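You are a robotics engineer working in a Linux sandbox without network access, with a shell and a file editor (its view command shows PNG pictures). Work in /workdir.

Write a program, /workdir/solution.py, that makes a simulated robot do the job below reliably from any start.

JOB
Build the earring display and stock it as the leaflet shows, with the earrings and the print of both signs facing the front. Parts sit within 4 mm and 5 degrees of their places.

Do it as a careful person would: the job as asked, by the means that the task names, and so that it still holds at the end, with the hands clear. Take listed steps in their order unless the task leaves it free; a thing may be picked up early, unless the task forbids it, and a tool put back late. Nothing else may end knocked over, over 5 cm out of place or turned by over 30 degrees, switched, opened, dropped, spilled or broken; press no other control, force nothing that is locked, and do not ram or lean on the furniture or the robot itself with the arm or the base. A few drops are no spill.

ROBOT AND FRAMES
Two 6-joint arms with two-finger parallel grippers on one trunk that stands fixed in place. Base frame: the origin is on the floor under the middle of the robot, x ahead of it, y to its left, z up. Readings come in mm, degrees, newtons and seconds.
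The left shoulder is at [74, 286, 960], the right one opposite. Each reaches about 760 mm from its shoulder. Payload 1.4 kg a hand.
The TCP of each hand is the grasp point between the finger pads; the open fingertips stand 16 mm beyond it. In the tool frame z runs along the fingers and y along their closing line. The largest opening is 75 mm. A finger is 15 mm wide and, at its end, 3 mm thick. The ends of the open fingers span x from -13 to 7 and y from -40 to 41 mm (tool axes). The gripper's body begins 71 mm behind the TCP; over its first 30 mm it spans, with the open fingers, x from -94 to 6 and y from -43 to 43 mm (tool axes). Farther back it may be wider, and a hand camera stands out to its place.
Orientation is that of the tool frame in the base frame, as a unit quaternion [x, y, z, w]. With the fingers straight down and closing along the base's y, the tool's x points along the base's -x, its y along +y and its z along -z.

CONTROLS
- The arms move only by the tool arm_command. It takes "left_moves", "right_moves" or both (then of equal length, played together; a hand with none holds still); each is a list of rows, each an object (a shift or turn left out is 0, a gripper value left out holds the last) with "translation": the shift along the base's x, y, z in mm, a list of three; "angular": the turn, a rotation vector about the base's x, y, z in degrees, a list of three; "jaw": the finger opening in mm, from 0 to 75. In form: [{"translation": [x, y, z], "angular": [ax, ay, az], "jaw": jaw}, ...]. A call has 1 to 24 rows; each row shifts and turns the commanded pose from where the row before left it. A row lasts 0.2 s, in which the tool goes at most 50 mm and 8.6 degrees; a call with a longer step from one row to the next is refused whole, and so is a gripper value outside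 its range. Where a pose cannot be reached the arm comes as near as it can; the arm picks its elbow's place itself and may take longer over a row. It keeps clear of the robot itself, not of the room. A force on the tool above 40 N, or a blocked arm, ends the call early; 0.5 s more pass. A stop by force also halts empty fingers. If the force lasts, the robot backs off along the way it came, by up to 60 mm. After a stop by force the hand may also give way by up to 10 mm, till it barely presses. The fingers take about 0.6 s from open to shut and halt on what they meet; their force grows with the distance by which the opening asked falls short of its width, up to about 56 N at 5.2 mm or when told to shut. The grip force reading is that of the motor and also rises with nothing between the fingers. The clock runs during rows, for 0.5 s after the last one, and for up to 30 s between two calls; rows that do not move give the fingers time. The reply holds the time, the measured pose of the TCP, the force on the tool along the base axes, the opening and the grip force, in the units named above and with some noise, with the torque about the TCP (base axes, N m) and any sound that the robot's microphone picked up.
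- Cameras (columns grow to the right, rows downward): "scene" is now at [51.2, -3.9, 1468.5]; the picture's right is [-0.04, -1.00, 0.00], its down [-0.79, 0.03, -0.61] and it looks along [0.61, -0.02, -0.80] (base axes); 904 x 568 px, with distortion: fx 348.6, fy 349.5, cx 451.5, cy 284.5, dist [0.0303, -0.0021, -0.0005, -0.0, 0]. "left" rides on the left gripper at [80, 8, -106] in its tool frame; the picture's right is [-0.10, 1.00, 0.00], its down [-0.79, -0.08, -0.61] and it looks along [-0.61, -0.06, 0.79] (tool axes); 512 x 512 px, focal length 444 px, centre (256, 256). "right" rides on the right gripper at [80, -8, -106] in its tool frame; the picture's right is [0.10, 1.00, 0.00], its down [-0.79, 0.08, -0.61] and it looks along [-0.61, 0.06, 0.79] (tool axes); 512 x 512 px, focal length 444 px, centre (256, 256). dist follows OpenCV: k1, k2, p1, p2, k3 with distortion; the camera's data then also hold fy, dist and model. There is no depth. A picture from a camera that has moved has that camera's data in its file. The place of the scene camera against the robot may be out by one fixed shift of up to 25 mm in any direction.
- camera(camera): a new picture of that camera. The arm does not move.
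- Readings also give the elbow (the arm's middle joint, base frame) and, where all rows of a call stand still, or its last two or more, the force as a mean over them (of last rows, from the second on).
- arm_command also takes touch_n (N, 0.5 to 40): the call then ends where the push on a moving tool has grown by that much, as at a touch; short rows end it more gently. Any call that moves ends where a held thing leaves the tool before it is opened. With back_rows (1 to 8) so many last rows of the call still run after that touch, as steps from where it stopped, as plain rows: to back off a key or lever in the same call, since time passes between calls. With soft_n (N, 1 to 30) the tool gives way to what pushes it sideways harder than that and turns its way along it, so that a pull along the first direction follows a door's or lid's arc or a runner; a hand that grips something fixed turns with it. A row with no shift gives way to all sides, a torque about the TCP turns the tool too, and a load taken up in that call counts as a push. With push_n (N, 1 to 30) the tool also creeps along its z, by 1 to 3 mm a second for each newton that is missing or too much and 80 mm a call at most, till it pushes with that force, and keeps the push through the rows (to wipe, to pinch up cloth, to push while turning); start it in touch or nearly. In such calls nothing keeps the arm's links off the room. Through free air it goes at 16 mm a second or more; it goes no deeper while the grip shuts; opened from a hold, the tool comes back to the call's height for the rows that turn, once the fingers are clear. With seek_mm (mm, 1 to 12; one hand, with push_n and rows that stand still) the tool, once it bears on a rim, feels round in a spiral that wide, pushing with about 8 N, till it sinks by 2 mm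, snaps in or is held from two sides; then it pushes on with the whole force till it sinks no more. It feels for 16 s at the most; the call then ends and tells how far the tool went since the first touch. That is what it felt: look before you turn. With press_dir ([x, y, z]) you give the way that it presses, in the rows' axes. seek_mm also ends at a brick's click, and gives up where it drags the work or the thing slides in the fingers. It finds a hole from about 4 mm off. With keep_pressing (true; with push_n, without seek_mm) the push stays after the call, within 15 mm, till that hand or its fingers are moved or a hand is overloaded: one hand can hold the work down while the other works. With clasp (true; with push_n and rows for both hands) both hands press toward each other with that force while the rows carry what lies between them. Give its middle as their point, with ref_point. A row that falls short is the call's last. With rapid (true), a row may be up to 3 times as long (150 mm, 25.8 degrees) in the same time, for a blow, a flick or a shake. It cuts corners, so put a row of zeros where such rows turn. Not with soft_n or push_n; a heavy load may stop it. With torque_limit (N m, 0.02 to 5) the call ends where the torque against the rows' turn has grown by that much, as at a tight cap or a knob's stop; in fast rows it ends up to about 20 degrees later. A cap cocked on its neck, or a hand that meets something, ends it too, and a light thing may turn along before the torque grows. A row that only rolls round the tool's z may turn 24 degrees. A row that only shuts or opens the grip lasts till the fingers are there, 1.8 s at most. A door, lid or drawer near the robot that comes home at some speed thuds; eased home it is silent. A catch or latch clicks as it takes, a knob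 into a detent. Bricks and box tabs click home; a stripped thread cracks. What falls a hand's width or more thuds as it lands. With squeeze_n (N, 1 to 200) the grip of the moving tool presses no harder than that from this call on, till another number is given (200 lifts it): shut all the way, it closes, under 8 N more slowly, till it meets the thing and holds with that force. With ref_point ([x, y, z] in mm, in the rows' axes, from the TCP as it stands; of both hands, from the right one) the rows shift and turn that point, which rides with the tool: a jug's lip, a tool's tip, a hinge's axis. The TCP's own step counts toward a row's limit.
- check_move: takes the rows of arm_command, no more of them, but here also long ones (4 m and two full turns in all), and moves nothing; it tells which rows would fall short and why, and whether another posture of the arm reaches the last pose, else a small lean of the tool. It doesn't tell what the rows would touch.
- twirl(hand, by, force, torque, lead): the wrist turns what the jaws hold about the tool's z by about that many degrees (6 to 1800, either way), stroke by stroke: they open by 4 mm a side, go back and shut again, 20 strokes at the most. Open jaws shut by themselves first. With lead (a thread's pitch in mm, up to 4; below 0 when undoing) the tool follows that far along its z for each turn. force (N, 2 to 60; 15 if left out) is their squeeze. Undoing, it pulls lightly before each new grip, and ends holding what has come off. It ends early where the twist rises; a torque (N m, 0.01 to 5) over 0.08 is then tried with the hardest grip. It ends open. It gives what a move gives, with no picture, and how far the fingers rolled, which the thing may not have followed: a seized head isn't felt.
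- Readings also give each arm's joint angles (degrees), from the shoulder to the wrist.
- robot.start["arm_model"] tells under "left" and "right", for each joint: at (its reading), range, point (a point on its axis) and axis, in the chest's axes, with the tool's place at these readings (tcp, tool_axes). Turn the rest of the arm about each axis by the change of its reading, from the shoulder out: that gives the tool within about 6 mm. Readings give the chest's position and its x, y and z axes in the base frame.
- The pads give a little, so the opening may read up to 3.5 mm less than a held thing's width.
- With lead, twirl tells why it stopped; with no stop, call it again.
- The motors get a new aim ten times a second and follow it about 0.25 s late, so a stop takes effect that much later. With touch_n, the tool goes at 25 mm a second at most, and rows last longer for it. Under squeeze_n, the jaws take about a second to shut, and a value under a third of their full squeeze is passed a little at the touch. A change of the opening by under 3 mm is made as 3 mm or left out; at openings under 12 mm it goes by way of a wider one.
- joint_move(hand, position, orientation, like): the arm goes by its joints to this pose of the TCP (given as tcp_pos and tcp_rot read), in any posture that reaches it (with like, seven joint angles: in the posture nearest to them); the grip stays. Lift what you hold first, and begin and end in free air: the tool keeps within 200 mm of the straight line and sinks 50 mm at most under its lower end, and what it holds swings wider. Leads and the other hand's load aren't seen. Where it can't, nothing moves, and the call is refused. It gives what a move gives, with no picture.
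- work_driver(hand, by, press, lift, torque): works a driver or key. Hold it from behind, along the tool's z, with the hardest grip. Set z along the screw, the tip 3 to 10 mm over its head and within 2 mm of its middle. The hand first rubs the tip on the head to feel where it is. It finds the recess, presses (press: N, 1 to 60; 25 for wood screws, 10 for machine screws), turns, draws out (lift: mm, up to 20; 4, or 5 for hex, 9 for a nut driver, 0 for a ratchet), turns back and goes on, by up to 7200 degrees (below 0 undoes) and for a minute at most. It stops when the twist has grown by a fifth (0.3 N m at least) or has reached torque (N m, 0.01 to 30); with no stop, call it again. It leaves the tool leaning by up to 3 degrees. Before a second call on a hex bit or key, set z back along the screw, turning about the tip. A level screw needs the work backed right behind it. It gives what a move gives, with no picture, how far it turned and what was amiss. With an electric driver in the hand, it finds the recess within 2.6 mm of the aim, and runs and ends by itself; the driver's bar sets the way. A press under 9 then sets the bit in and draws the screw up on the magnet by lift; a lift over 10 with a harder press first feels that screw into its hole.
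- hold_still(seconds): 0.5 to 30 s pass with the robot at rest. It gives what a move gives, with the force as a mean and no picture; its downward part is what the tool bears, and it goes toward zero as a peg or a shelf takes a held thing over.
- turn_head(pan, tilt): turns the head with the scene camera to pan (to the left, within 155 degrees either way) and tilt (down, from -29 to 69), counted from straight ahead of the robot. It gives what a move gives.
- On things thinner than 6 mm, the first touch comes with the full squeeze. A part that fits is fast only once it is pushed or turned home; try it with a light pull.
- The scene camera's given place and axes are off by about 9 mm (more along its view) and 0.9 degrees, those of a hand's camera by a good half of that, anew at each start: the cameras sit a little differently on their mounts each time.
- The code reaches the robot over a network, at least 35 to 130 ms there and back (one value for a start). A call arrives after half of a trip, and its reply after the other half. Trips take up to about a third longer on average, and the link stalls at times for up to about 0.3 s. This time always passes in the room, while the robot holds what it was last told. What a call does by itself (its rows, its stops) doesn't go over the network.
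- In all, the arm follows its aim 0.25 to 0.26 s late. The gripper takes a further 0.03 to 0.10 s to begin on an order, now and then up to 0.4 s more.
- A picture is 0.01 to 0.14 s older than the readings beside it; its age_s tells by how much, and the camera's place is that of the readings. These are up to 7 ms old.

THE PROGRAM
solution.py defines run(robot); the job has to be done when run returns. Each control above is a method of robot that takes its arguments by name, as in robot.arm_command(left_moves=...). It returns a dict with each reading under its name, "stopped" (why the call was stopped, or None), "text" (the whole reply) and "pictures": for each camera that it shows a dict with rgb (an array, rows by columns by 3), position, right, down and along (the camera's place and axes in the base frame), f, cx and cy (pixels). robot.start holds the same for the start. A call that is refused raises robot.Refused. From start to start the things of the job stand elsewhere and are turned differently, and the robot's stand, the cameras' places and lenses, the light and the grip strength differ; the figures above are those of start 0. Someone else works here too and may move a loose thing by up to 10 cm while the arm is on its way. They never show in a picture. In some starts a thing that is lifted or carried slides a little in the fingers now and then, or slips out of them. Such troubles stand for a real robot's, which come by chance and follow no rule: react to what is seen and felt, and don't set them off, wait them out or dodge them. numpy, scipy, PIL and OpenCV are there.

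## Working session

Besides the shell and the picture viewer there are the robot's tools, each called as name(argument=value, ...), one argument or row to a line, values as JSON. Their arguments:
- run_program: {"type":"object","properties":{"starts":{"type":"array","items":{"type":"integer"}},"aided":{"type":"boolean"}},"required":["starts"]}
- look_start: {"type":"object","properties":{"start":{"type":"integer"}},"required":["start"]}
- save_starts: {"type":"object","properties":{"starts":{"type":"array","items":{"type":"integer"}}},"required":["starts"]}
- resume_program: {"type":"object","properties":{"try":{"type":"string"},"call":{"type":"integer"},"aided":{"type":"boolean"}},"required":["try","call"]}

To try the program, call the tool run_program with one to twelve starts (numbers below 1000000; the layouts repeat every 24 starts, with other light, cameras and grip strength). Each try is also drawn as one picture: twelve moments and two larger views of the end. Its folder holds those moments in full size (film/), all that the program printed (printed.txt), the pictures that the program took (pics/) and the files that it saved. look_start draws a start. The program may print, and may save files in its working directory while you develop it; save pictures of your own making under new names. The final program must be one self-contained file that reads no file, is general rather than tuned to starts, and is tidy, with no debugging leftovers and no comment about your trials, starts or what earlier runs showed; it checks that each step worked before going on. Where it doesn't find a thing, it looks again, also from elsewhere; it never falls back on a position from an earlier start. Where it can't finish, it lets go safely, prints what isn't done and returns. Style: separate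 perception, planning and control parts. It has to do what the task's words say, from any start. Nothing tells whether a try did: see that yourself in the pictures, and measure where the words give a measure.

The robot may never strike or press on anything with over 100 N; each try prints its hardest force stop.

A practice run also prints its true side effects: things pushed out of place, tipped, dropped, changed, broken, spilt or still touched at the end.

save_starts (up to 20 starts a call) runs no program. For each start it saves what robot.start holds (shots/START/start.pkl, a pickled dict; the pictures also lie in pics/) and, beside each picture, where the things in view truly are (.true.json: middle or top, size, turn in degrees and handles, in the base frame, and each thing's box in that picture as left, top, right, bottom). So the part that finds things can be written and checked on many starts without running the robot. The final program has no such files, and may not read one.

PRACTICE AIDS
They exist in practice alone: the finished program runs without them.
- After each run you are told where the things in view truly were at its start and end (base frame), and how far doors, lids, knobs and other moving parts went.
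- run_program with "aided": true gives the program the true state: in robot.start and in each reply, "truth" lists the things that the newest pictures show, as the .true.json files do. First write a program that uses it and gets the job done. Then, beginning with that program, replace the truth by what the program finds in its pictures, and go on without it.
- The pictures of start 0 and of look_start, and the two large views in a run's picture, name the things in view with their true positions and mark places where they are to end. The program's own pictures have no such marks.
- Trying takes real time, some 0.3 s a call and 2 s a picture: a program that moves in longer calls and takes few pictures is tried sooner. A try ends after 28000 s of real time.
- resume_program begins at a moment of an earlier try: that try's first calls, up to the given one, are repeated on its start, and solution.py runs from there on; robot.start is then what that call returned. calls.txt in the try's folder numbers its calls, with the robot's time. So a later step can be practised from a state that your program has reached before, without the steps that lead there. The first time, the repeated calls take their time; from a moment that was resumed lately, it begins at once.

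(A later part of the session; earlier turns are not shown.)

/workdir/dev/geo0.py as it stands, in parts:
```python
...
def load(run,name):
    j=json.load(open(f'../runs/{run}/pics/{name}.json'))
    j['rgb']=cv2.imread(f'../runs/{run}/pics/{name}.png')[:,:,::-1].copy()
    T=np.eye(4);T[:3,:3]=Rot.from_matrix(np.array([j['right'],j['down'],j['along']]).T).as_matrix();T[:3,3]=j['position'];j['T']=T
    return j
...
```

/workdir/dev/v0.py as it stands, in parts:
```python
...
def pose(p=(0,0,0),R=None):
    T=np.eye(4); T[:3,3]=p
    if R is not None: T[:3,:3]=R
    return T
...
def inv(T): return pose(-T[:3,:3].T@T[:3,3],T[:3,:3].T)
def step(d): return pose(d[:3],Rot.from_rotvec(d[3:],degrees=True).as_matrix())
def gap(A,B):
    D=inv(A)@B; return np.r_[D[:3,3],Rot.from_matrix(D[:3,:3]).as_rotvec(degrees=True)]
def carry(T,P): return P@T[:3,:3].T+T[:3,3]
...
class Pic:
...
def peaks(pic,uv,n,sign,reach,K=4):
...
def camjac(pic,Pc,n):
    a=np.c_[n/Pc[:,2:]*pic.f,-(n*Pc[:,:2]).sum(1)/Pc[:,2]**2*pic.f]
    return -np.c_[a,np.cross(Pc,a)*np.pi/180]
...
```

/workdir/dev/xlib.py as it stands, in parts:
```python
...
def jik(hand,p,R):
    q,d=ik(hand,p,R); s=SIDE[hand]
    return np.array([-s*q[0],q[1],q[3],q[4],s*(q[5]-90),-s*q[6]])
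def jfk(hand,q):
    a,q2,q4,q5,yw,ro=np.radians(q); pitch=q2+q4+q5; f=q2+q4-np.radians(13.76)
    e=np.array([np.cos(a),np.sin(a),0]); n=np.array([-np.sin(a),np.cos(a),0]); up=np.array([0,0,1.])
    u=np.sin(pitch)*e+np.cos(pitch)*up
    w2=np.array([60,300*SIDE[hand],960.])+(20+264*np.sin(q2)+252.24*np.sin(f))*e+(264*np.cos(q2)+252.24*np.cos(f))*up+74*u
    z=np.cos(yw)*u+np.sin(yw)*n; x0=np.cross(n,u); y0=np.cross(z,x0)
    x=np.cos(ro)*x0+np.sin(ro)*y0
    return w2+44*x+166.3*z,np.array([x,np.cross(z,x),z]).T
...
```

View /tmp/a.png

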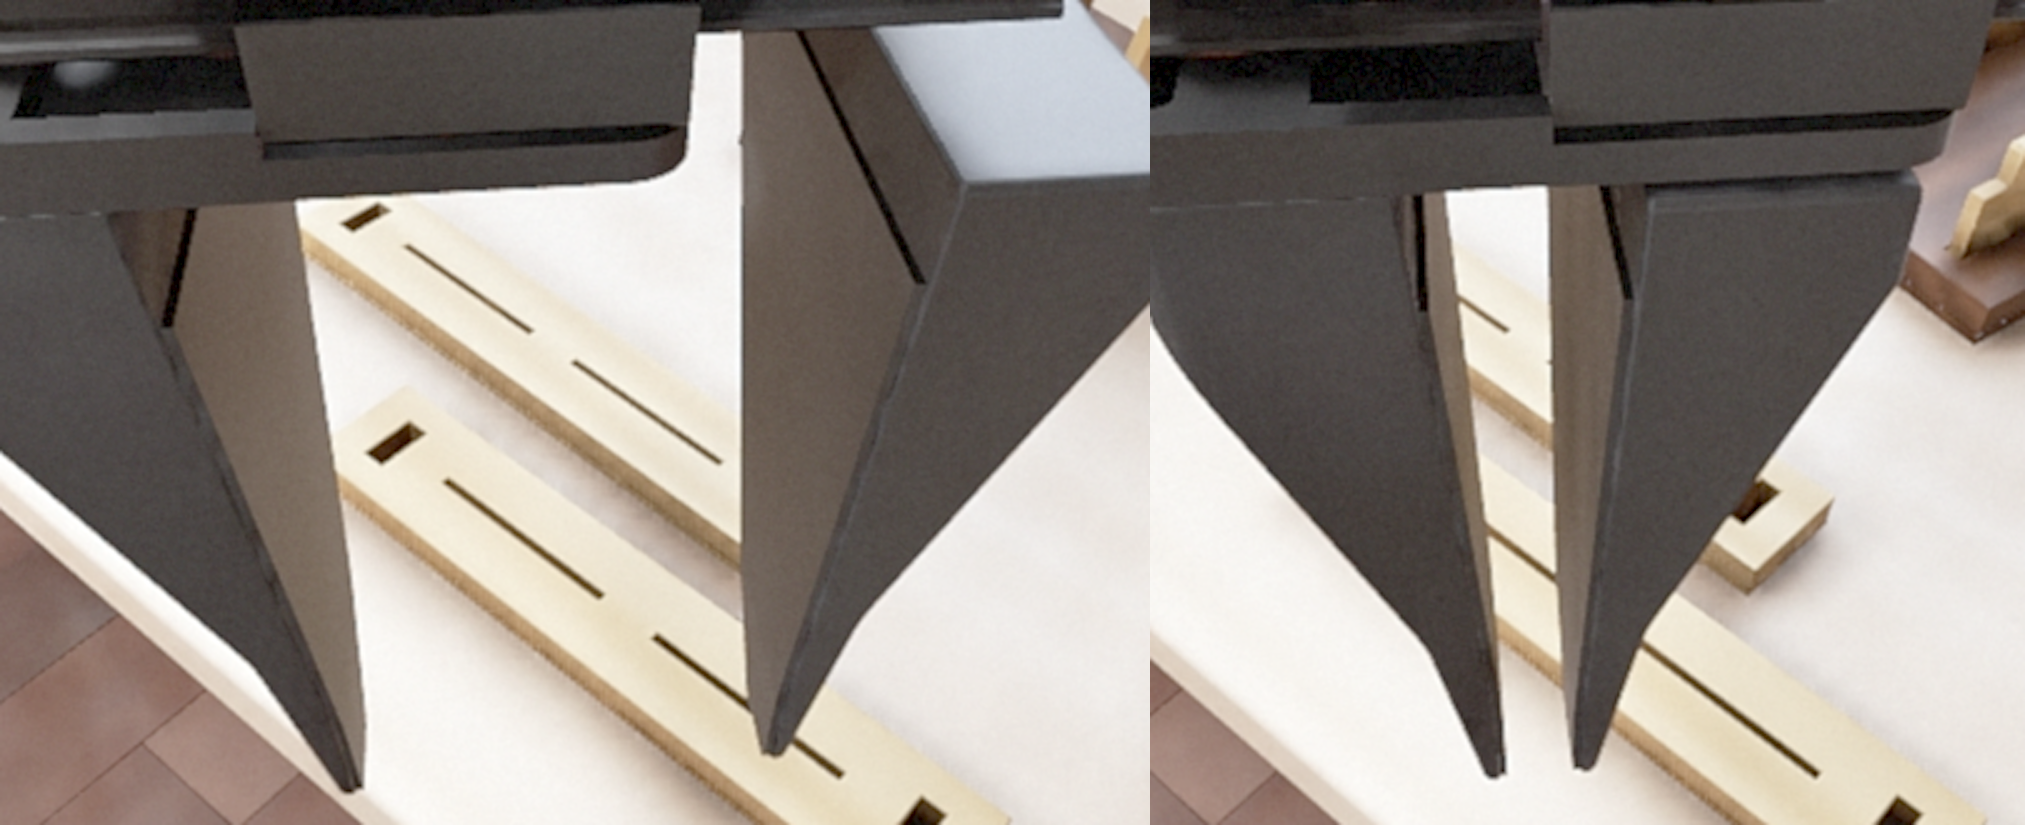

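View /workdir/runs/006_start10/film.png

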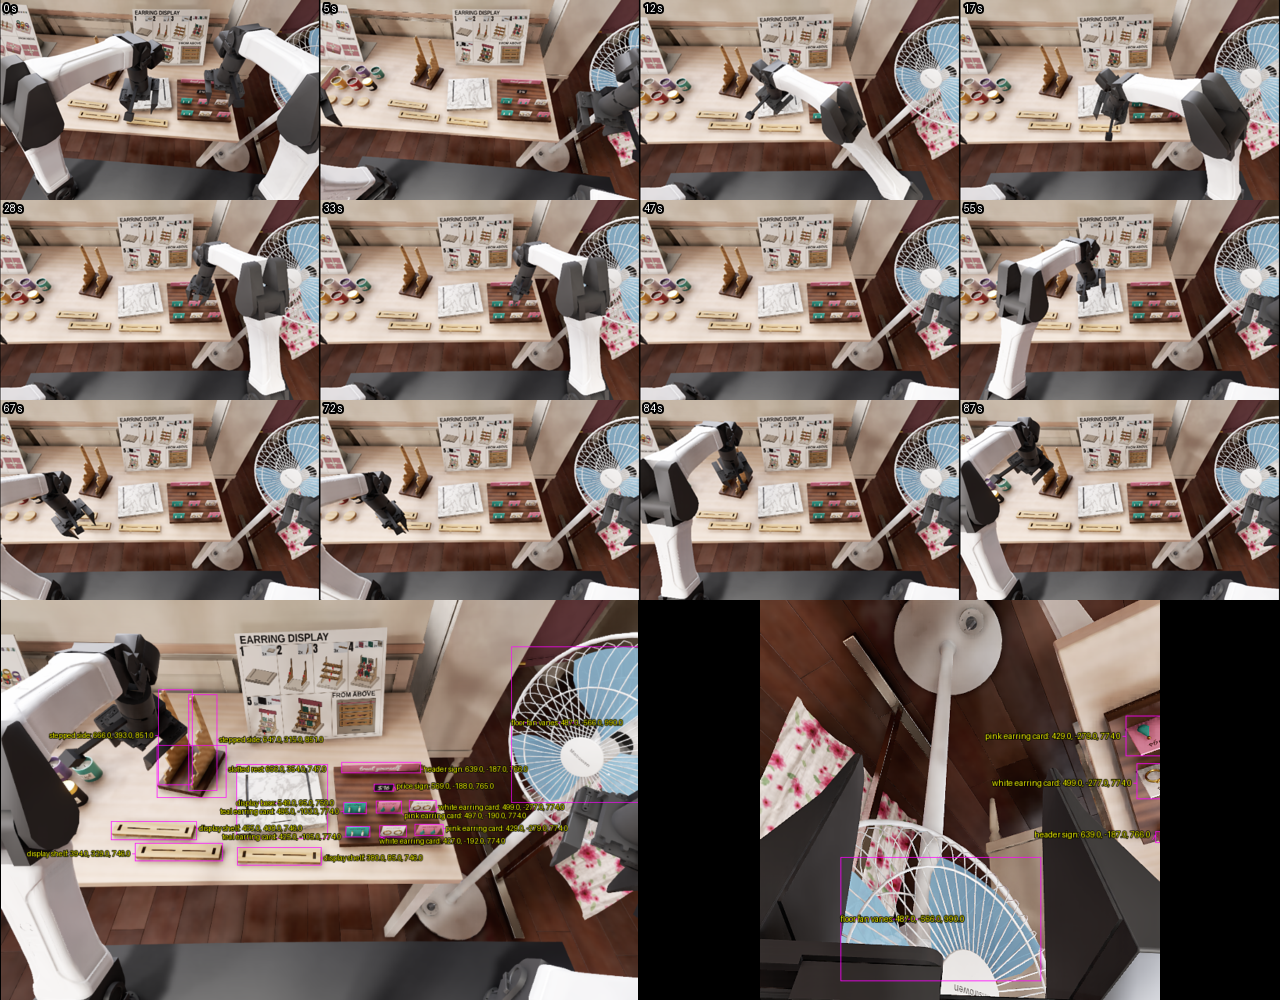

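```bash
cd /workdir/dev && cat > f1.py <<'EOF'
from v0 import *
from scipy.optimize import least_squares
MOUNT={'right':pose([79.6,-7.7,-106.2],Rot.from_rotvec([-30.57,-27.72,81.08],degrees=True).as_matrix()),'left':pose([79.6,7.7,-106.2],Rot.from_rotvec([-28.43,-31.34,91.76],degrees=True).as_matrix())}
def pr(C,P):
    P=carry(inv(C),P); return P[...,:2]/P[...,2:]*444.4+255.5
if __name__=='__main__':
  C=MOUNT['left']@step(np.array([-2.62,1.54,0.22,-0.46,-0.16,-0.11]))
  f=lambda p,o:511-((np.array(p,float)+.5)/2.5-.5+o)
  for nm,a,b,s in [('tip outer',(783,750),(1592,767),-1),('kink outer',(862,620),(1643,636),-1),('tip inner',(762,752),(1575,768),-1),('back kink',(748,690),(1562,705),-1),('pad top',(923,285),(1632,300),-1),('shoulder',(963,182),(1650,200),-1),
                 ('tip outer',(340,790),(1483,774),1),('kink outer',(255,668),(1432,655),1),('tip inner',(361,788),(1504,772),1),('pad top',(168,326),(1422,310),1)]:
    r=least_squares(lambda x:np.r_[pr(C,x+[0,s*37.5,0])-f(a,(20,0)),pr(C,x+[0,s*12.5,0])-f(b,(90-460,0))],np.zeros(3)); print(nm,r.x,r.fun)
  def onplane(p,o,ax,v):
    d=C[:3,:3]@np.r_[(f(p,o)-255.5)/444.4,1]; return C[:3,3]+d*(v-C[ax,3])/d[ax]
  print(onplane((742,140),(20,0),1,-37.5),onplane((742,400),(20,0),1,-37.5),onplane((748,690),(20,0),1,-37.5),onplane((297,200),(20,0),1,37.5))
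  print(onplane((1902,280),(90-460,0),0,1),onplane((1918,185),(90-460,0),0,1),onplane((650,180),(20,0),0,3),onplane((690,130),(20,0),0,3))
EOF
python3 f1.py
```

```text
tip outer [-7.62  4.48 33.78] [-0.06 -0.67  0.05  0.66]
kink outer [-7.15 -1.24  2.88] [-0.02 -0.29  0.02  0.29]
tip inner [-9.97  6.72 37.6 ] [-0.04 -0.54  0.04  0.53]
back kink [-18.33   7.91  32.72] [-0.04 -0.47  0.04  0.46]
pad top [ -7.96   2.56 -46.11] [-0.   -0.03  0.    0.03]
shoulder [ -7.7    1.6  -56.24] [-0.04 -0.72  0.04  0.71]
tip outer [-9.26 -4.34 36.69] [ 0.04  0.43 -0.04 -0.44]
kink outer [-7.51  0.4   3.91] [-0.03 -0.43  0.03  0.44]
tip inner [-9.09 -7.5  36.32] [ 0.04  0.43 -0.04 -0.44]
pad top [ -8.66  -3.21 -45.76] [ 0.    0.09 -0.   -0.09]
[-95.23 -37.5  -14.44] [-73.22 -37.5   21.55] [-40.66 -37.5   64.54] [-103.72   37.5    -2.93]
[  1.   -31.03 -52.88] [  1.   -30.19 -61.34] [  3.    -7.01 -64.06] [  3.    -9.68 -67.66]
```

```bash
cd /workdir/dev && sed -i 's/s\*12.5/s*4/' f1.py && python3 f1.py
```

```text
tip outer [-36.91  -8.43  81.63] [-0.06 -0.67  0.05  0.66]
kink outer [-36.28 -16.1   40.23] [-0.02 -0.29  0.02  0.29]
tip inner [-40.06  -5.43  86.76] [-0.04 -0.54  0.04  0.53]
back kink [-51.25  -3.84  80.21] [-0.04 -0.47  0.04  0.46]
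pad top [-37.36 -11.   -25.42] [-0.   -0.03  0.    0.03]
shoulder [-37.01 -12.3  -38.99] [-0.04 -0.72  0.04  0.71]
tip outer [-39.1    5.24  85.53] [ 0.04  0.43 -0.04 -0.44]
kink outer [-36.76  11.6   41.61] [-0.03 -0.43  0.03  0.44]
tip inner [-38.87   1.01  85.04] [ 0.04  0.43 -0.04 -0.44]
pad top [-38.3    6.76 -24.95] [ 0.    0.09 -0.   -0.09]
[-95.23 -37.5  -14.44] [-73.22 -37.5   21.55] [-40.66 -37.5   64.54] [-103.72   37.5    -2.93]
[  1.   -31.03 -52.88] [  1.   -30.19 -61.34] [  3.    -7.01 -64.06] [  3.    -9.68 -67.66]
```

```bash
cd /workdir/dev && sed -i 's/37\.5/25.1/g' f1.py && python3 f1.py
```

```text
tip outer [ 5.81 -1.99 11.82] [-0.06 -0.67  0.05  0.66]
kink outer [  6.21  -6.83 -14.25] [-0.02 -0.29  0.02  0.29]
tip inner [ 3.83 -0.1  15.05] [-0.04 -0.54  0.04  0.53]
back kink [-3.22  0.9  10.93] [-0.04 -0.47  0.04  0.46]
pad top [  5.53  -3.61 -55.6 ] [-0.   -0.03  0.    0.03]
shoulder [  5.75  -4.43 -64.15] [-0.04 -0.72  0.04  0.71]
tip outer [ 4.43  3.66 14.28] [ 0.04  0.43 -0.04 -0.44]
kink outer [  5.91   7.66 -13.38] [-0.03 -0.43  0.03  0.44]
tip inner [ 4.58  0.99 13.97] [ 0.04  0.43 -0.04 -0.44]
pad top [  4.93   4.61 -55.31] [ 0.    0.09 -0.   -0.09]
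[-44.49 -25.1  -41.46] [-28.91 -25.1  -15.98] [ -5.86 -25.1   14.45] [-34.27  25.1  -42.57]
[  1.   -31.03 -52.88] [  1.   -30.19 -61.34] [  3.    -7.01 -64.06] [  3.    -9.68 -67.66]
```

```bash
cd /workdir/dev && cat > f2.py <<'EOF'
from v0 import *
from f1 import MOUNT,pr
V=np.array([[6,31,-53],[6,7.2,-14],[5.5,2.8,15],[4,0,15.5],[-4,0,12],[-28,1,-20.]])
seg=[(0,1,14),(1,2,10),(2,3,2),(3,4,3),(4,5,14)]
Wt=np.array([np.eye(6)[a]*(1-t)+np.eye(6)[b]*t for a,b,n in seg for t in (np.arange(n)+1)/(n+1)]); Tn=np.array([np.eye(6)[b]-np.eye(6)[a] for a,b,n in seg for t in range(n)])
cams=[]
for st in (19,4,15,10,21,43):
  L=pickle.load(open(f'../runs/006_start{st}/log.pkl','rb'))
  for h in ('right','left'):
    last={}; ps=[]
    for n,r,c in L:
        last.update(r)
        if n.startswith('pic:'+h) and last[h+'_opening']>20: ps.append((Pic(r['pictures'][h]),last[h+'_opening']))
    cams.append(dict(st=st,h=h,ps=ps[:5]+[p for p in ps if p[1]<70]*2,C=MOUNT[h].copy()))
def meas(pic,C,o,reach):
    out=[]
    for s in (-1,1):
        P=(Wt@V+[0,o/2,0])*[1,s,1]; t=(Tn@V)*[1,s,1]; uv=pr(C,P); t=pr(C,P+t*.01)-uv; n=s*np.c_[-t[:,1],t[:,0]]/np.linalg.norm(t,axis=1)[:,None]
        pos,w,con=peaks(pic,uv,n,np.ones(len(n))*SG,reach); w=w*(np.abs(con)>.15)*((uv.min(1)>3)&(uv.max(1)<508))[:,None]; pos=pos+.31*con+.12*np.tanh(10*con)
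        J=camjac(pic,carry(inv(C),P),n); a=(-J[:,:3]@C[:3,:3].T)*[1,s,1]
        out.append((pos,w,J,(Wt[:,:,None]*a[:,None]).reshape(len(a),-1),uv))
    return [np.concatenate(x) for x in zip(*out)]
SG=1
rng=np.random.default_rng(0)
for c in cams:
    best=(-1,)
    for sg in (1,-1):
        SG=sg; ms=[meas(p,c['C'],o,40) for p,o in c['ps'][:3]]; pos,w,J=[np.concatenate([m[k] for m in ms]) for k in range(3)]
        X=rng.normal(0,4,(3000,3)); sc=(w*np.exp(-.5*(((X@J[:,:3].T)[...,None]-pos)/3)**2)).max(-1).sum(-1)
        if sc.max()>best[0]: best=(sc.max(),X[sc.argmax()],sg)
    c['C']=c['C']@step(np.r_[best[1],0,0,0]); SG=best[2]
V0=V.copy()
for it,sg in enumerate((4,3,3,2,2,1.5,1,1,.8,.8,.7,.7)):
    n=18+6*len(cams); H=np.zeros((n,n)); g=np.zeros(n); Q=[]
    H[:18,:18]+=np.eye(18)/9; g[:18]+=(V0-V).ravel()/9
    for k,c in enumerate(cams):
        ii=np.r_[np.arange(18),18+6*k+np.arange(6)]; w=1/np.array([3,3,3,.3,.3,.3])**2*3; H[ii[18:],ii[18:]]+=w; g[ii[18:]]-=w*gap(MOUNT[c['h']],c['C'])
        for p,o in c['ps']:
            pos,w,J,Jv,uv=meas(p,c['C'],o,8); ww=w*np.exp(-.5*(pos/sg)**2); d=pos[np.arange(len(pos)),ww.argmax(1)]; ww=ww.max(1); Q.append(ww); J=np.c_[Jv,J]
            H[np.ix_(ii,ii)]+=J.T*ww@J*.3; g[ii]+=J.T@(ww*d)*.3
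    x=np.linalg.solve(H,g); V=V+x[:18].reshape(6,3)
    for k,c in enumerate(cams): c['C']=c['C']@step(x[18+6*k:][:6])
print(SG,np.mean(Q),np.mean(Q,0).round(1)); print(V)
for c in cams: print(c['st'],c['h'],gap(MOUNT[c['h']],c['C']))
pickle.dump({(c['st'],c['h']):c['C'] for c in cams},open('mounts.pkl','wb'))
EOF
python3 f2.py
```

```text
1 0.7239444427731228 [0.2 0.3 0.4 0.5 0.5 0.6 0.6 0.7 0.8 0.9 0.8 0.8 0.9 0.9 0.9 0.9 0.9 0.9 0.9 0.9 0.8 0.8 0.9 0.9 0.8 0.7 0.7 0.7 0.7 0.5 0.6 0.7 0.7 0.7 0.6 0.5 0.5 0.7 0.7 0.7 0.7 0.7 0.6 0.2 0.3 0.4 0.4 0.6 0.6
 0.8 0.8 0.8 0.8 0.8 0.9 0.9 0.9 0.8 0.9 0.9 0.9 0.9 0.9 0.9 0.9 0.9 0.9 0.8 0.9 0.8 0.8 0.8 0.6 0.7 0.8 0.8 0.7 0.6 0.7 0.8 0.8 0.8 0.8 0.8 0.7 0.6]
[[  6.83  25.19 -55.39]
 [  6.56   7.53 -12.6 ]
 [  6.5    2.65  15.  ]
 [  5.61   0.16  14.97]
 [ -5.4   -0.22  13.7 ]
 [-32.37   0.87 -16.03]]
19 right [ 1.09 -0.93 -2.63  0.18 -0.12 -0.48]
19 left [-2.36 -0.78 -4.71 -0.09  0.3   0.33]
4 right [ 2.55 -0.66  3.51 -0.06  0.11 -0.1 ]
4 left [ 1.42 -0.68  7.96  0.16  0.17  0.27]
15 right [ 4.71  3.43  5.63 -0.12 -0.09  0.01]
15 left [-2.2   5.88 -5.3   0.02 -0.14  0.06]
10 right [ 2.22 -0.06  1.44 -0.05 -0.29  0.32]
10 left [-3.28  0.66  0.73 -0.26 -0.15  0.01]
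21 right [ 2.45 -3.68 -0.82  0.19 -0.04 -0.33]
21 left [ 1.7  -0.92  4.21 -0.28 -0.16 -0.21]
43 right [-5.91 -0.6  -8.1   0.19 -0.3  -0.4 ]
43 left [ 2.03 -0.6  -2.76  0.27  0.03 -0.01]
```

```bash
cd /workdir/dev && cat > m5.py <<'EOF'
from v0 import *
from f1 import MOUNT
from xlib import jik,jfk
D,G=pickle.load(open('cal3.pkl','rb')); MT=pickle.load(open('mounts.pkl','rb'))
fk=lambda h,q:pose(*jfk(h,q))
def jac(h,q):
    T=fk(h,q); return np.array([gap(T,fk(h,q+d*1e-3))*1e3 for d in np.eye(6)]).T
def grav(h,q):
    # potential-energy gradient with rough masses
    def U(q):
        T=fk(h,q); q2,q4=np.radians(q[1:3]); ze=264*np.cos(q2); zw=ze+252*np.cos(q2+q4-.24)
        return 1.2*ze+.9*zw+.9*carry(T,np.array([-40,0,-120.]))[2]+.1*carry(T,np.array([80,0,-106.]))[2]
    return np.array([(U(q+d*1e-3)-U(q))*1e3*57.3*9.81e-3 for d in np.eye(6)])
rows=[];k=0
for st,(th,recs) in D.items():
  for h in ('right','left'):
    for r in recs:
        if r['h']!=h: continue
        T=Pic(r['p']).T@inv(MOUNT[h]); q=jik(h,T[:3,3],T[:3,:3]); qc=jik(h,*r['cmd'])
        Tt=r['C']@inv(MT[st,h]); e=gap(T,Tt); J=jac(h,q)
        rows.append((k,q,qc,e,J,grav(h,q),st,h))
    k+=1
Wt=np.diag(1/np.array([1,1,1,.2,.2,.2]))
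def fit(feat,name,per=None,pp=1):
    A=[];b=[]
    for i,q,qc,e,J,g,st,h in rows:
        F=feat(q,qc,g); P=np.c_[J,np.eye(6)] if per is None else np.c_[J,np.eye(6),J@per(q,qc,g)]; m=P.shape[1]
        a=np.zeros((6,m*k)); a[:,m*i:m*i+m]=P; A.append(Wt@np.c_[J@F,a]); b.append(Wt@e)
    A=np.vstack(A);b=np.concatenate(b); nf=F.shape[1]
    pri=np.r_[np.ones(nf)*.1,np.tile(np.r_[np.ones(6)/2,np.ones(3)/.7,np.ones(3)/.2,np.ones(m-12)/pp],k)]
    w=np.ones(len(b))
    for it in range(5):
        x=np.linalg.solve(A.T*w@A+np.diag(pri**2),A.T@(w*b)); r=b-A@x; w=1/(1+(r/2)**2)
    r=r.reshape(-1,6)/np.diag(Wt); print(name,x[:nf],'rms',np.sqrt((r**2).mean(0)),'mad',1.48*np.median(np.abs(r),0)); return x[nf:].reshape(k,m)
x=fit(lambda q,qc,g:np.zeros((6,0)),'none')
fit(lambda q,qc,g:np.diag(g)[:,1:],'grav')
fit(lambda q,qc,g:np.diag(np.tanh(g/.1))[:,1:],'sign grav')
fit(lambda q,qc,g:np.diag(np.tanh((qc-q)/.2)),'dir')
x=fit(lambda q,qc,g:np.c_[np.diag(g)[:,1:],np.diag(np.tanh(g/.1))[:,3:],np.diag(np.tanh((qc-q)/.2))],'all'); print(x)
F=lambda q,qc,g:np.c_[np.diag(g)[:,1:],np.diag(np.tanh(g/.1))[:,3:],np.diag(np.tanh((qc-q)/.2))]
x=fit(F,'per-start scale',lambda q,qc,g:np.diag(np.radians(q-[0,45,80,50,0,0])),.5); print(x[:,12:])
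x=fit(F,'per-start grav',lambda q,qc,g:np.diag(g/[1,4,3,1,1,1])[:,1:],.5); print(x[:,12:])
EOF
python3 m5.py
```

```text
none [] rms [1.33 1.62 1.47 0.25 0.23 0.17] mad [0.94 1.12 0.91 0.17 0.16 0.15]
grav [-0.07 -0.01 -0.47 -0.89 -2.31] rms [1.32 1.6  1.23 0.23 0.2  0.14] mad [0.89 1.06 0.94 0.17 0.16 0.15]
sign grav [ 0.25 -0.49 -0.11 -0.15 -0.28] rms [1.38 1.6  1.48 0.24 0.22 0.14] mad [1.   1.11 1.03 0.16 0.13 0.14]
dir [-0.17  0.01 -0.04 -0.08 -0.09 -0.08] rms [1.28 1.49 1.44 0.24 0.21 0.13] mad [0.88 0.95 0.93 0.16 0.16 0.11]
all [-0.07  0.01 -0.21  0.66 -9.42 -0.07 -0.22  0.85 -0.16 -0.02 -0.02 -0.05 -0.06 -0.05] rms [1.26 1.48 1.22 0.22 0.19 0.1 ] mad [0.79 0.83 0.97 0.16 0.13 0.1 ]
[[ 0.31 -0.46 -0.01  0.12 -0.51 -2.44 -0.28  0.02  0.41  0.1   0.   -0.03]
 [ 0.69 -1.17  1.04 -1.02 -1.63 -1.9   0.7   0.83 -0.44  0.02 -0.23 -0.07]
 [ 1.86 -1.7   1.22 -2.58 -2.44 -2.83  0.96  0.98 -0.46 -0.06  0.08 -0.09]
 [ 0.43 -2.19  2.27 -2.12 -1.85 -0.86  1.11  0.5  -0.32 -0.05 -0.09 -0.04]
 [ 0.85 -1.42  1.18 -2.01 -1.22  0.07  0.79  0.55 -0.42  0.   -0.12 -0.03]
 [-0.06  0.13 -0.69  1.56  1.31  1.45 -1.48  0.4   0.37 -0.11 -0.08 -0.01]
 [-0.74  0.54 -1.23  2.39 -0.6   1.41 -0.73  0.22  0.25  0.19  0.03  0.  ]
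 [-0.36 -0.71  0.19 -0.01  1.58 -1.28 -0.72  0.05 -0.05 -0.02 -0.13 -0.02]
 [-0.19 -0.88  0.81 -0.58  0.57 -1.5   0.18  0.31  0.26  0.2  -0.09 -0.03]
 [-0.11 -0.89  0.63 -0.48  0.66 -1.95  0.1   0.28  0.04  0.08 -0.18 -0.04]
 [ 0.44 -0.46 -0.01  0.09 -0.49 -2.54 -0.03  0.4   0.15  0.04  0.02 -0.05]
 [ 0.39 -1.48  1.44 -1.12 -1.52 -2.03  0.51  0.78  0.24  0.17  0.07 -0.07]]
per-start scale [-0.05  0.   -0.37  0.4  -8.48 -0.04 -0.2   0.74 -0.16 -0.02 -0.02 -0.04 -0.06 -0.05] rms [1.04 1.33 0.99 0.22 0.21 0.1 ] mad [0.7  0.64 0.77 0.14 0.14 0.09]
[[-0.05  0.24  0.21 -0.05  0.2   0.  ]
 [ 0.09  0.33 -0.18 -0.11  0.13  0.02]
 [ 0.27 -0.11 -0.61 -0.39  0.25  0.1 ]
 [ 0.26  0.45 -0.21 -0.18 -0.14  0.05]
 [ 0.47  0.13 -0.31 -0.03  0.08  0.12]
 [-0.24 -0.14  0.08  0.06  0.29 -0.13]
 [-0.12 -0.52 -0.06 -0.13  0.47 -0.02]
 [-0.27 -0.05  0.17  0.14 -0.25  0.03]
 [ 0.05 -0.16 -0.02  0.04  0.1   0.04]
 [ 0.08  0.13  0.03  0.04 -0.02  0.05]
 [-0.09  0.2   0.28  0.11  0.23 -0.11]
 [ 0.45  0.24 -0.11 -0.01 -0.23  0.01]]
per-start grav [-0.06  0.01 -0.35  0.71 -9.06 -0.04 -0.23  0.82 -0.16 -0.02 -0.02 -0.05 -0.06 -0.05] rms [1.2  1.45 1.   0.22 0.2  0.11] mad [0.82 0.84 0.7  0.15 0.14 0.1 ]
[[ 0.02  0.09 -0.17  0.06  0.06]
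 [-0.22  0.14  0.15  0.09 -0.15]
 [-0.12 -0.01  0.08  0.12  0.12]
 [-0.29  0.03  0.04  0.03 -0.08]
 [-0.12 -0.05  0.21 -0.03  0.13]
 [ 0.15 -0.05 -0.05 -0.17 -0.09]
 [ 0.34 -0.12 -0.4   0.33  0.02]
 [ 0.16  0.    0.14 -0.48  0.08]
 [ 0.15  0.02 -0.    0.01  0.06]
 [-0.01  0.17  0.08 -0.   -0.01]
 [ 0.07  0.   -0.21  0.15 -0.04]
 [-0.13 -0.22  0.13 -0.1  -0.11]]
```

```bash
cd /workdir; ls; ls dev src runs; wc -l dev/*.py; cat dev/xlib.py
```

```text
dev
pics
runs
shots
solution.py
start0
dev:
a2.py
cal1.pkl
cal2.pkl
cal3.pkl
e1.py
e2.py
e3.py
f0.py
f1.py
f2.py
geo0.py
geo1.py
kin0.py
m0.py
m1.py
m2.py
m3.py
m4.py
m5.py
mounts.pkl
sheet.py
src
t0.py
v0.py
xlib.py

runs:
003_start17
004_start19
005_start19
006_start10
006_start15
006_start19
006_start21
006_start4
006_start43
    7 dev/a2.py
   32 dev/e1.py
   12 dev/e2.py
   38 dev/e3.py
   19 dev/f0.py
   15 dev/f1.py
   45 dev/f2.py
   18 dev/geo0.py
   28 dev/geo1.py
   24 dev/kin0.py
   13 dev/m0.py
   57 dev/m1.py
   42 dev/m2.py
   42 dev/m3.py
   20 dev/m4.py
   42 dev/m5.py
   15 dev/sheet.py
    7 dev/t0.py
  135 dev/v0.py
   95 dev/xlib.py
  706 total
import numpy as np, pickle, time, os
from scipy.spatial.transform import Rotation as Rot
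np.set_printoptions(precision=2,suppress=True,linewidth=200)
DOWN=np.diag([-1.,1.,-1.])
def rot(ax,deg): return Rot.from_euler(ax,deg,degrees=True).as_matrix()
def tool(yaw=0,tilt=0,roll=0):
    """fingers lean by tilt toward heading yaw; roll about own z"""
    return rot('z',yaw)@rot('y',-tilt)@DOWN@rot('z',roll)
SIDE={'left':1,'right':-1}
def ik(hand,p,R):
    w2=p-44*R[:,0]-166.3*R[:,2]-np.array([60,300*SIDE[hand],960.])
    a=np.arctan2(w2[1],w2[0]); e=np.array([np.cos(a),np.sin(a),0]); n=np.array([-np.sin(a),np.cos(a),0])
    z=R[:,2]; pitch=np.arctan2(z@e,z[2])%(2*np.pi)   # from up, toward outward
    u=np.sin(pitch)*e+np.cos(pitch)*np.array([0,0,1.])
    yw=np.arcsin(np.clip(z@n,-1,1))
    r=w2@e-74*np.sin(pitch)-20; h=w2[2]-74*np.cos(pitch)
    d=np.hypot(r,h); L1,L2=264.,252.24
    c=(d*d-L1*L1-L2*L2)/(2*L1*L2)
    bend=np.arccos(np.clip(c,-1,1))
    q2=np.arctan2(r,h)-np.arctan2(L2*np.sin(bend),L1+L2*np.cos(bend))
    q4=bend+np.radians(13.76)
    q5=pitch-q2-q4
    x0=np.cross(n,u); y0=np.cross(z,x0)
    ro=np.arctan2(R[:,0]@y0,R[:,0]@x0)
    s=SIDE[hand]
    q=np.degrees([-s*a,q2,0,q4,q5,np.pi/2+s*yw,-s*ro])
    return q,d
def margin(hand,p,R):
    q,d=ik(hand,p,R)
    return min(88-abs(q[4]),88-abs(q[5]-90),118-abs(q[6]),118-q[1],q[1]+88,175-q[3],(516-d)/2)
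class X:
    def __init__(s,robot):
        s.r=robot; s.last=robot.start; s.n=0; s.log=[]
        s.cmd={h:s.pose(h) for h in SIDE}
    def pose(s,h): return np.array(s.last[h+'_tcp_pos'],float),Rot.from_quat(s.last[h+'_tcp_rot']).as_matrix()
    def note(s,name,r):
        s.last={**s.last,**r}; s.n+=1
        s.log.append((name,{k:v for k,v in r.items() if k!='text'},{h:s.cmd[h] for h in SIDE}))
        return r
    def rows(s,h,p,R,n,jaw=None):
        p0,R0=s.cmd[h]; dp=(p-p0)/n; dr=Rot.from_matrix(R@R0.T).as_rotvec(degrees=True)/n
        rows=[{'translation':dp.tolist(),'angular':dr.tolist()} for _ in range(n)]
        if jaw is not None:
            for r in rows: r['jaw']=jaw
        return rows
    def move(s,h,p=None,R=None,jaw=None,step=35,astep=7,still=0,quiet=False,**kw):
        p0,R0=s.cmd[h]; p=p0 if p is None else np.array(p,float); R=R0 if R is None else R
        n=int(max(1,np.ceil(np.linalg.norm(p-p0)/step),np.ceil(np.degrees(Rot.from_matrix(R@R0.T).magnitude())/astep)))
        rows=s.rows(h,p,R,n,jaw)+[{} if jaw is None else {'jaw':jaw}]*still
        s.cmd[h]=(p,R)
        for i in range(0,len(rows),24):
            t=time.time()
            r=s.note('move',s.r.arm_command(**{h+'_moves':rows[i:i+24]},**kw))
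        pm,Rm=s.pose(h)
        if not quiet: print(s.n,h,'t=%.1f'%r['time'],'cmd',p,'err',pm-p,Rot.from_matrix(Rm@R.T).as_rotvec(degrees=True),'F',r[h+'_force'],'open',r[h+'_opening'],r[h+'_gripper_force'],'stop',r['stopped'],'pics',list(r.get('pictures',{})),'m %.0f'%margin(h,p,R),'real %.1f'%(time.time()-t))
        return r
    def pic(s,c,tag=''):
        r=s.note('pic:'+c+':'+tag,s.r.camera(camera=c)); return r['pictures'][c]
    def save(s,name='log.pkl'): pickle.dump(s.log,open(name,'wb'))
CAMP={'left':np.array([80,8,-106.]),'right':np.array([80,-8,-106.])}
def camR(h):
    s=SIDE[h]
    return Rot.from_matrix(np.array([[-0.10*s,1,0],[-0.79,-0.08*s,-0.61],[-0.61,-0.06*s,0.79]]).T).as_matrix()
def look(h,target,yaw,down,dist,spin=0):
    """tool pose so that the camera looks at target along heading yaw, 'down' degrees under level"""
    Rt=tool(yaw,90-down-37.6,0)
    al=Rt@camR(h)[:,2]
    Rt=Rot.from_rotvec(al*np.radians(spin)).as_matrix()@Rt
    c=np.array(target,float)-al*dist
    return c-Rt@CAMP[h],Rt
def jik(hand,p,R):
    q,d=ik(hand,p,R); s=SIDE[hand]
    return np.array([-s*q[0],q[1],q[3],q[4],s*(q[5]-90),-s*q[6]])
def jfk(hand,q):
    a,q2,q4,q5,yw,ro=np.radians(q); pitch=q2+q4+q5; f=q2+q4-np.radians(13.76)
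    e=np.array([np.cos(a),np.sin(a),0]); n=np.array([-np.sin(a),np.cos(a),0]); up=np.array([0,0,1.])
    u=np.sin(pitch)*e+np.cos(pitch)*up
    w2=np.array([60,300*SIDE[hand],960.])+(20+264*np.sin(q2)+252.24*np.sin(f))*e+(264*np.cos(q2)+252.24*np.cos(f))*up+74*u
    z=np.cos(yw)*u+np.sin(yw)*n; x0=np.cross(n,u); y0=np.cross(z,x0)
    x=np.cos(ro)*x0+np.sin(ro)*y0
    return w2+44*x+166.3*z,np.array([x,np.cross(z,x),z]).T
def jpath(h,q0,q1):
    n=1
    while True:
        P=[jfk(h,q0+(q1-q0)*t) for t in np.linspace(0,1,n+1)]
        if all(np.linalg.norm(b[0]-a[0])<45 and np.degrees(Rot.from_matrix(b[1]@a[1].T).magnitude())<8.3 for a,b in zip(P,P[1:])): return P
        n+=1
def jmove(x,h,p,R,jaw=None):
    P=jpath(h,jik(h,*x.cmd[h]),jik(h,p,R)); P[0]=x.cmd[h]
    rows=[{'translation':(b[0]-a[0]).tolist(),'angular':Rot.from_matrix(b[1]@a[1].T).as_rotvec(degrees=True).tolist()} for a,b in zip(P,P[1:])]
    if jaw is not None: rows[0]['jaw']=jaw
    x.cmd[h]=P[-1]; rows+=[{}]
    for i in range(0,len(rows),24): r=x.note('jmove',x.r.arm_command(**{h+'_moves':rows[i:i+24]}))
    if r['stopped']: print('STOP',r['stopped'])
    return rls: cannot access 'src': No such file or directory
```

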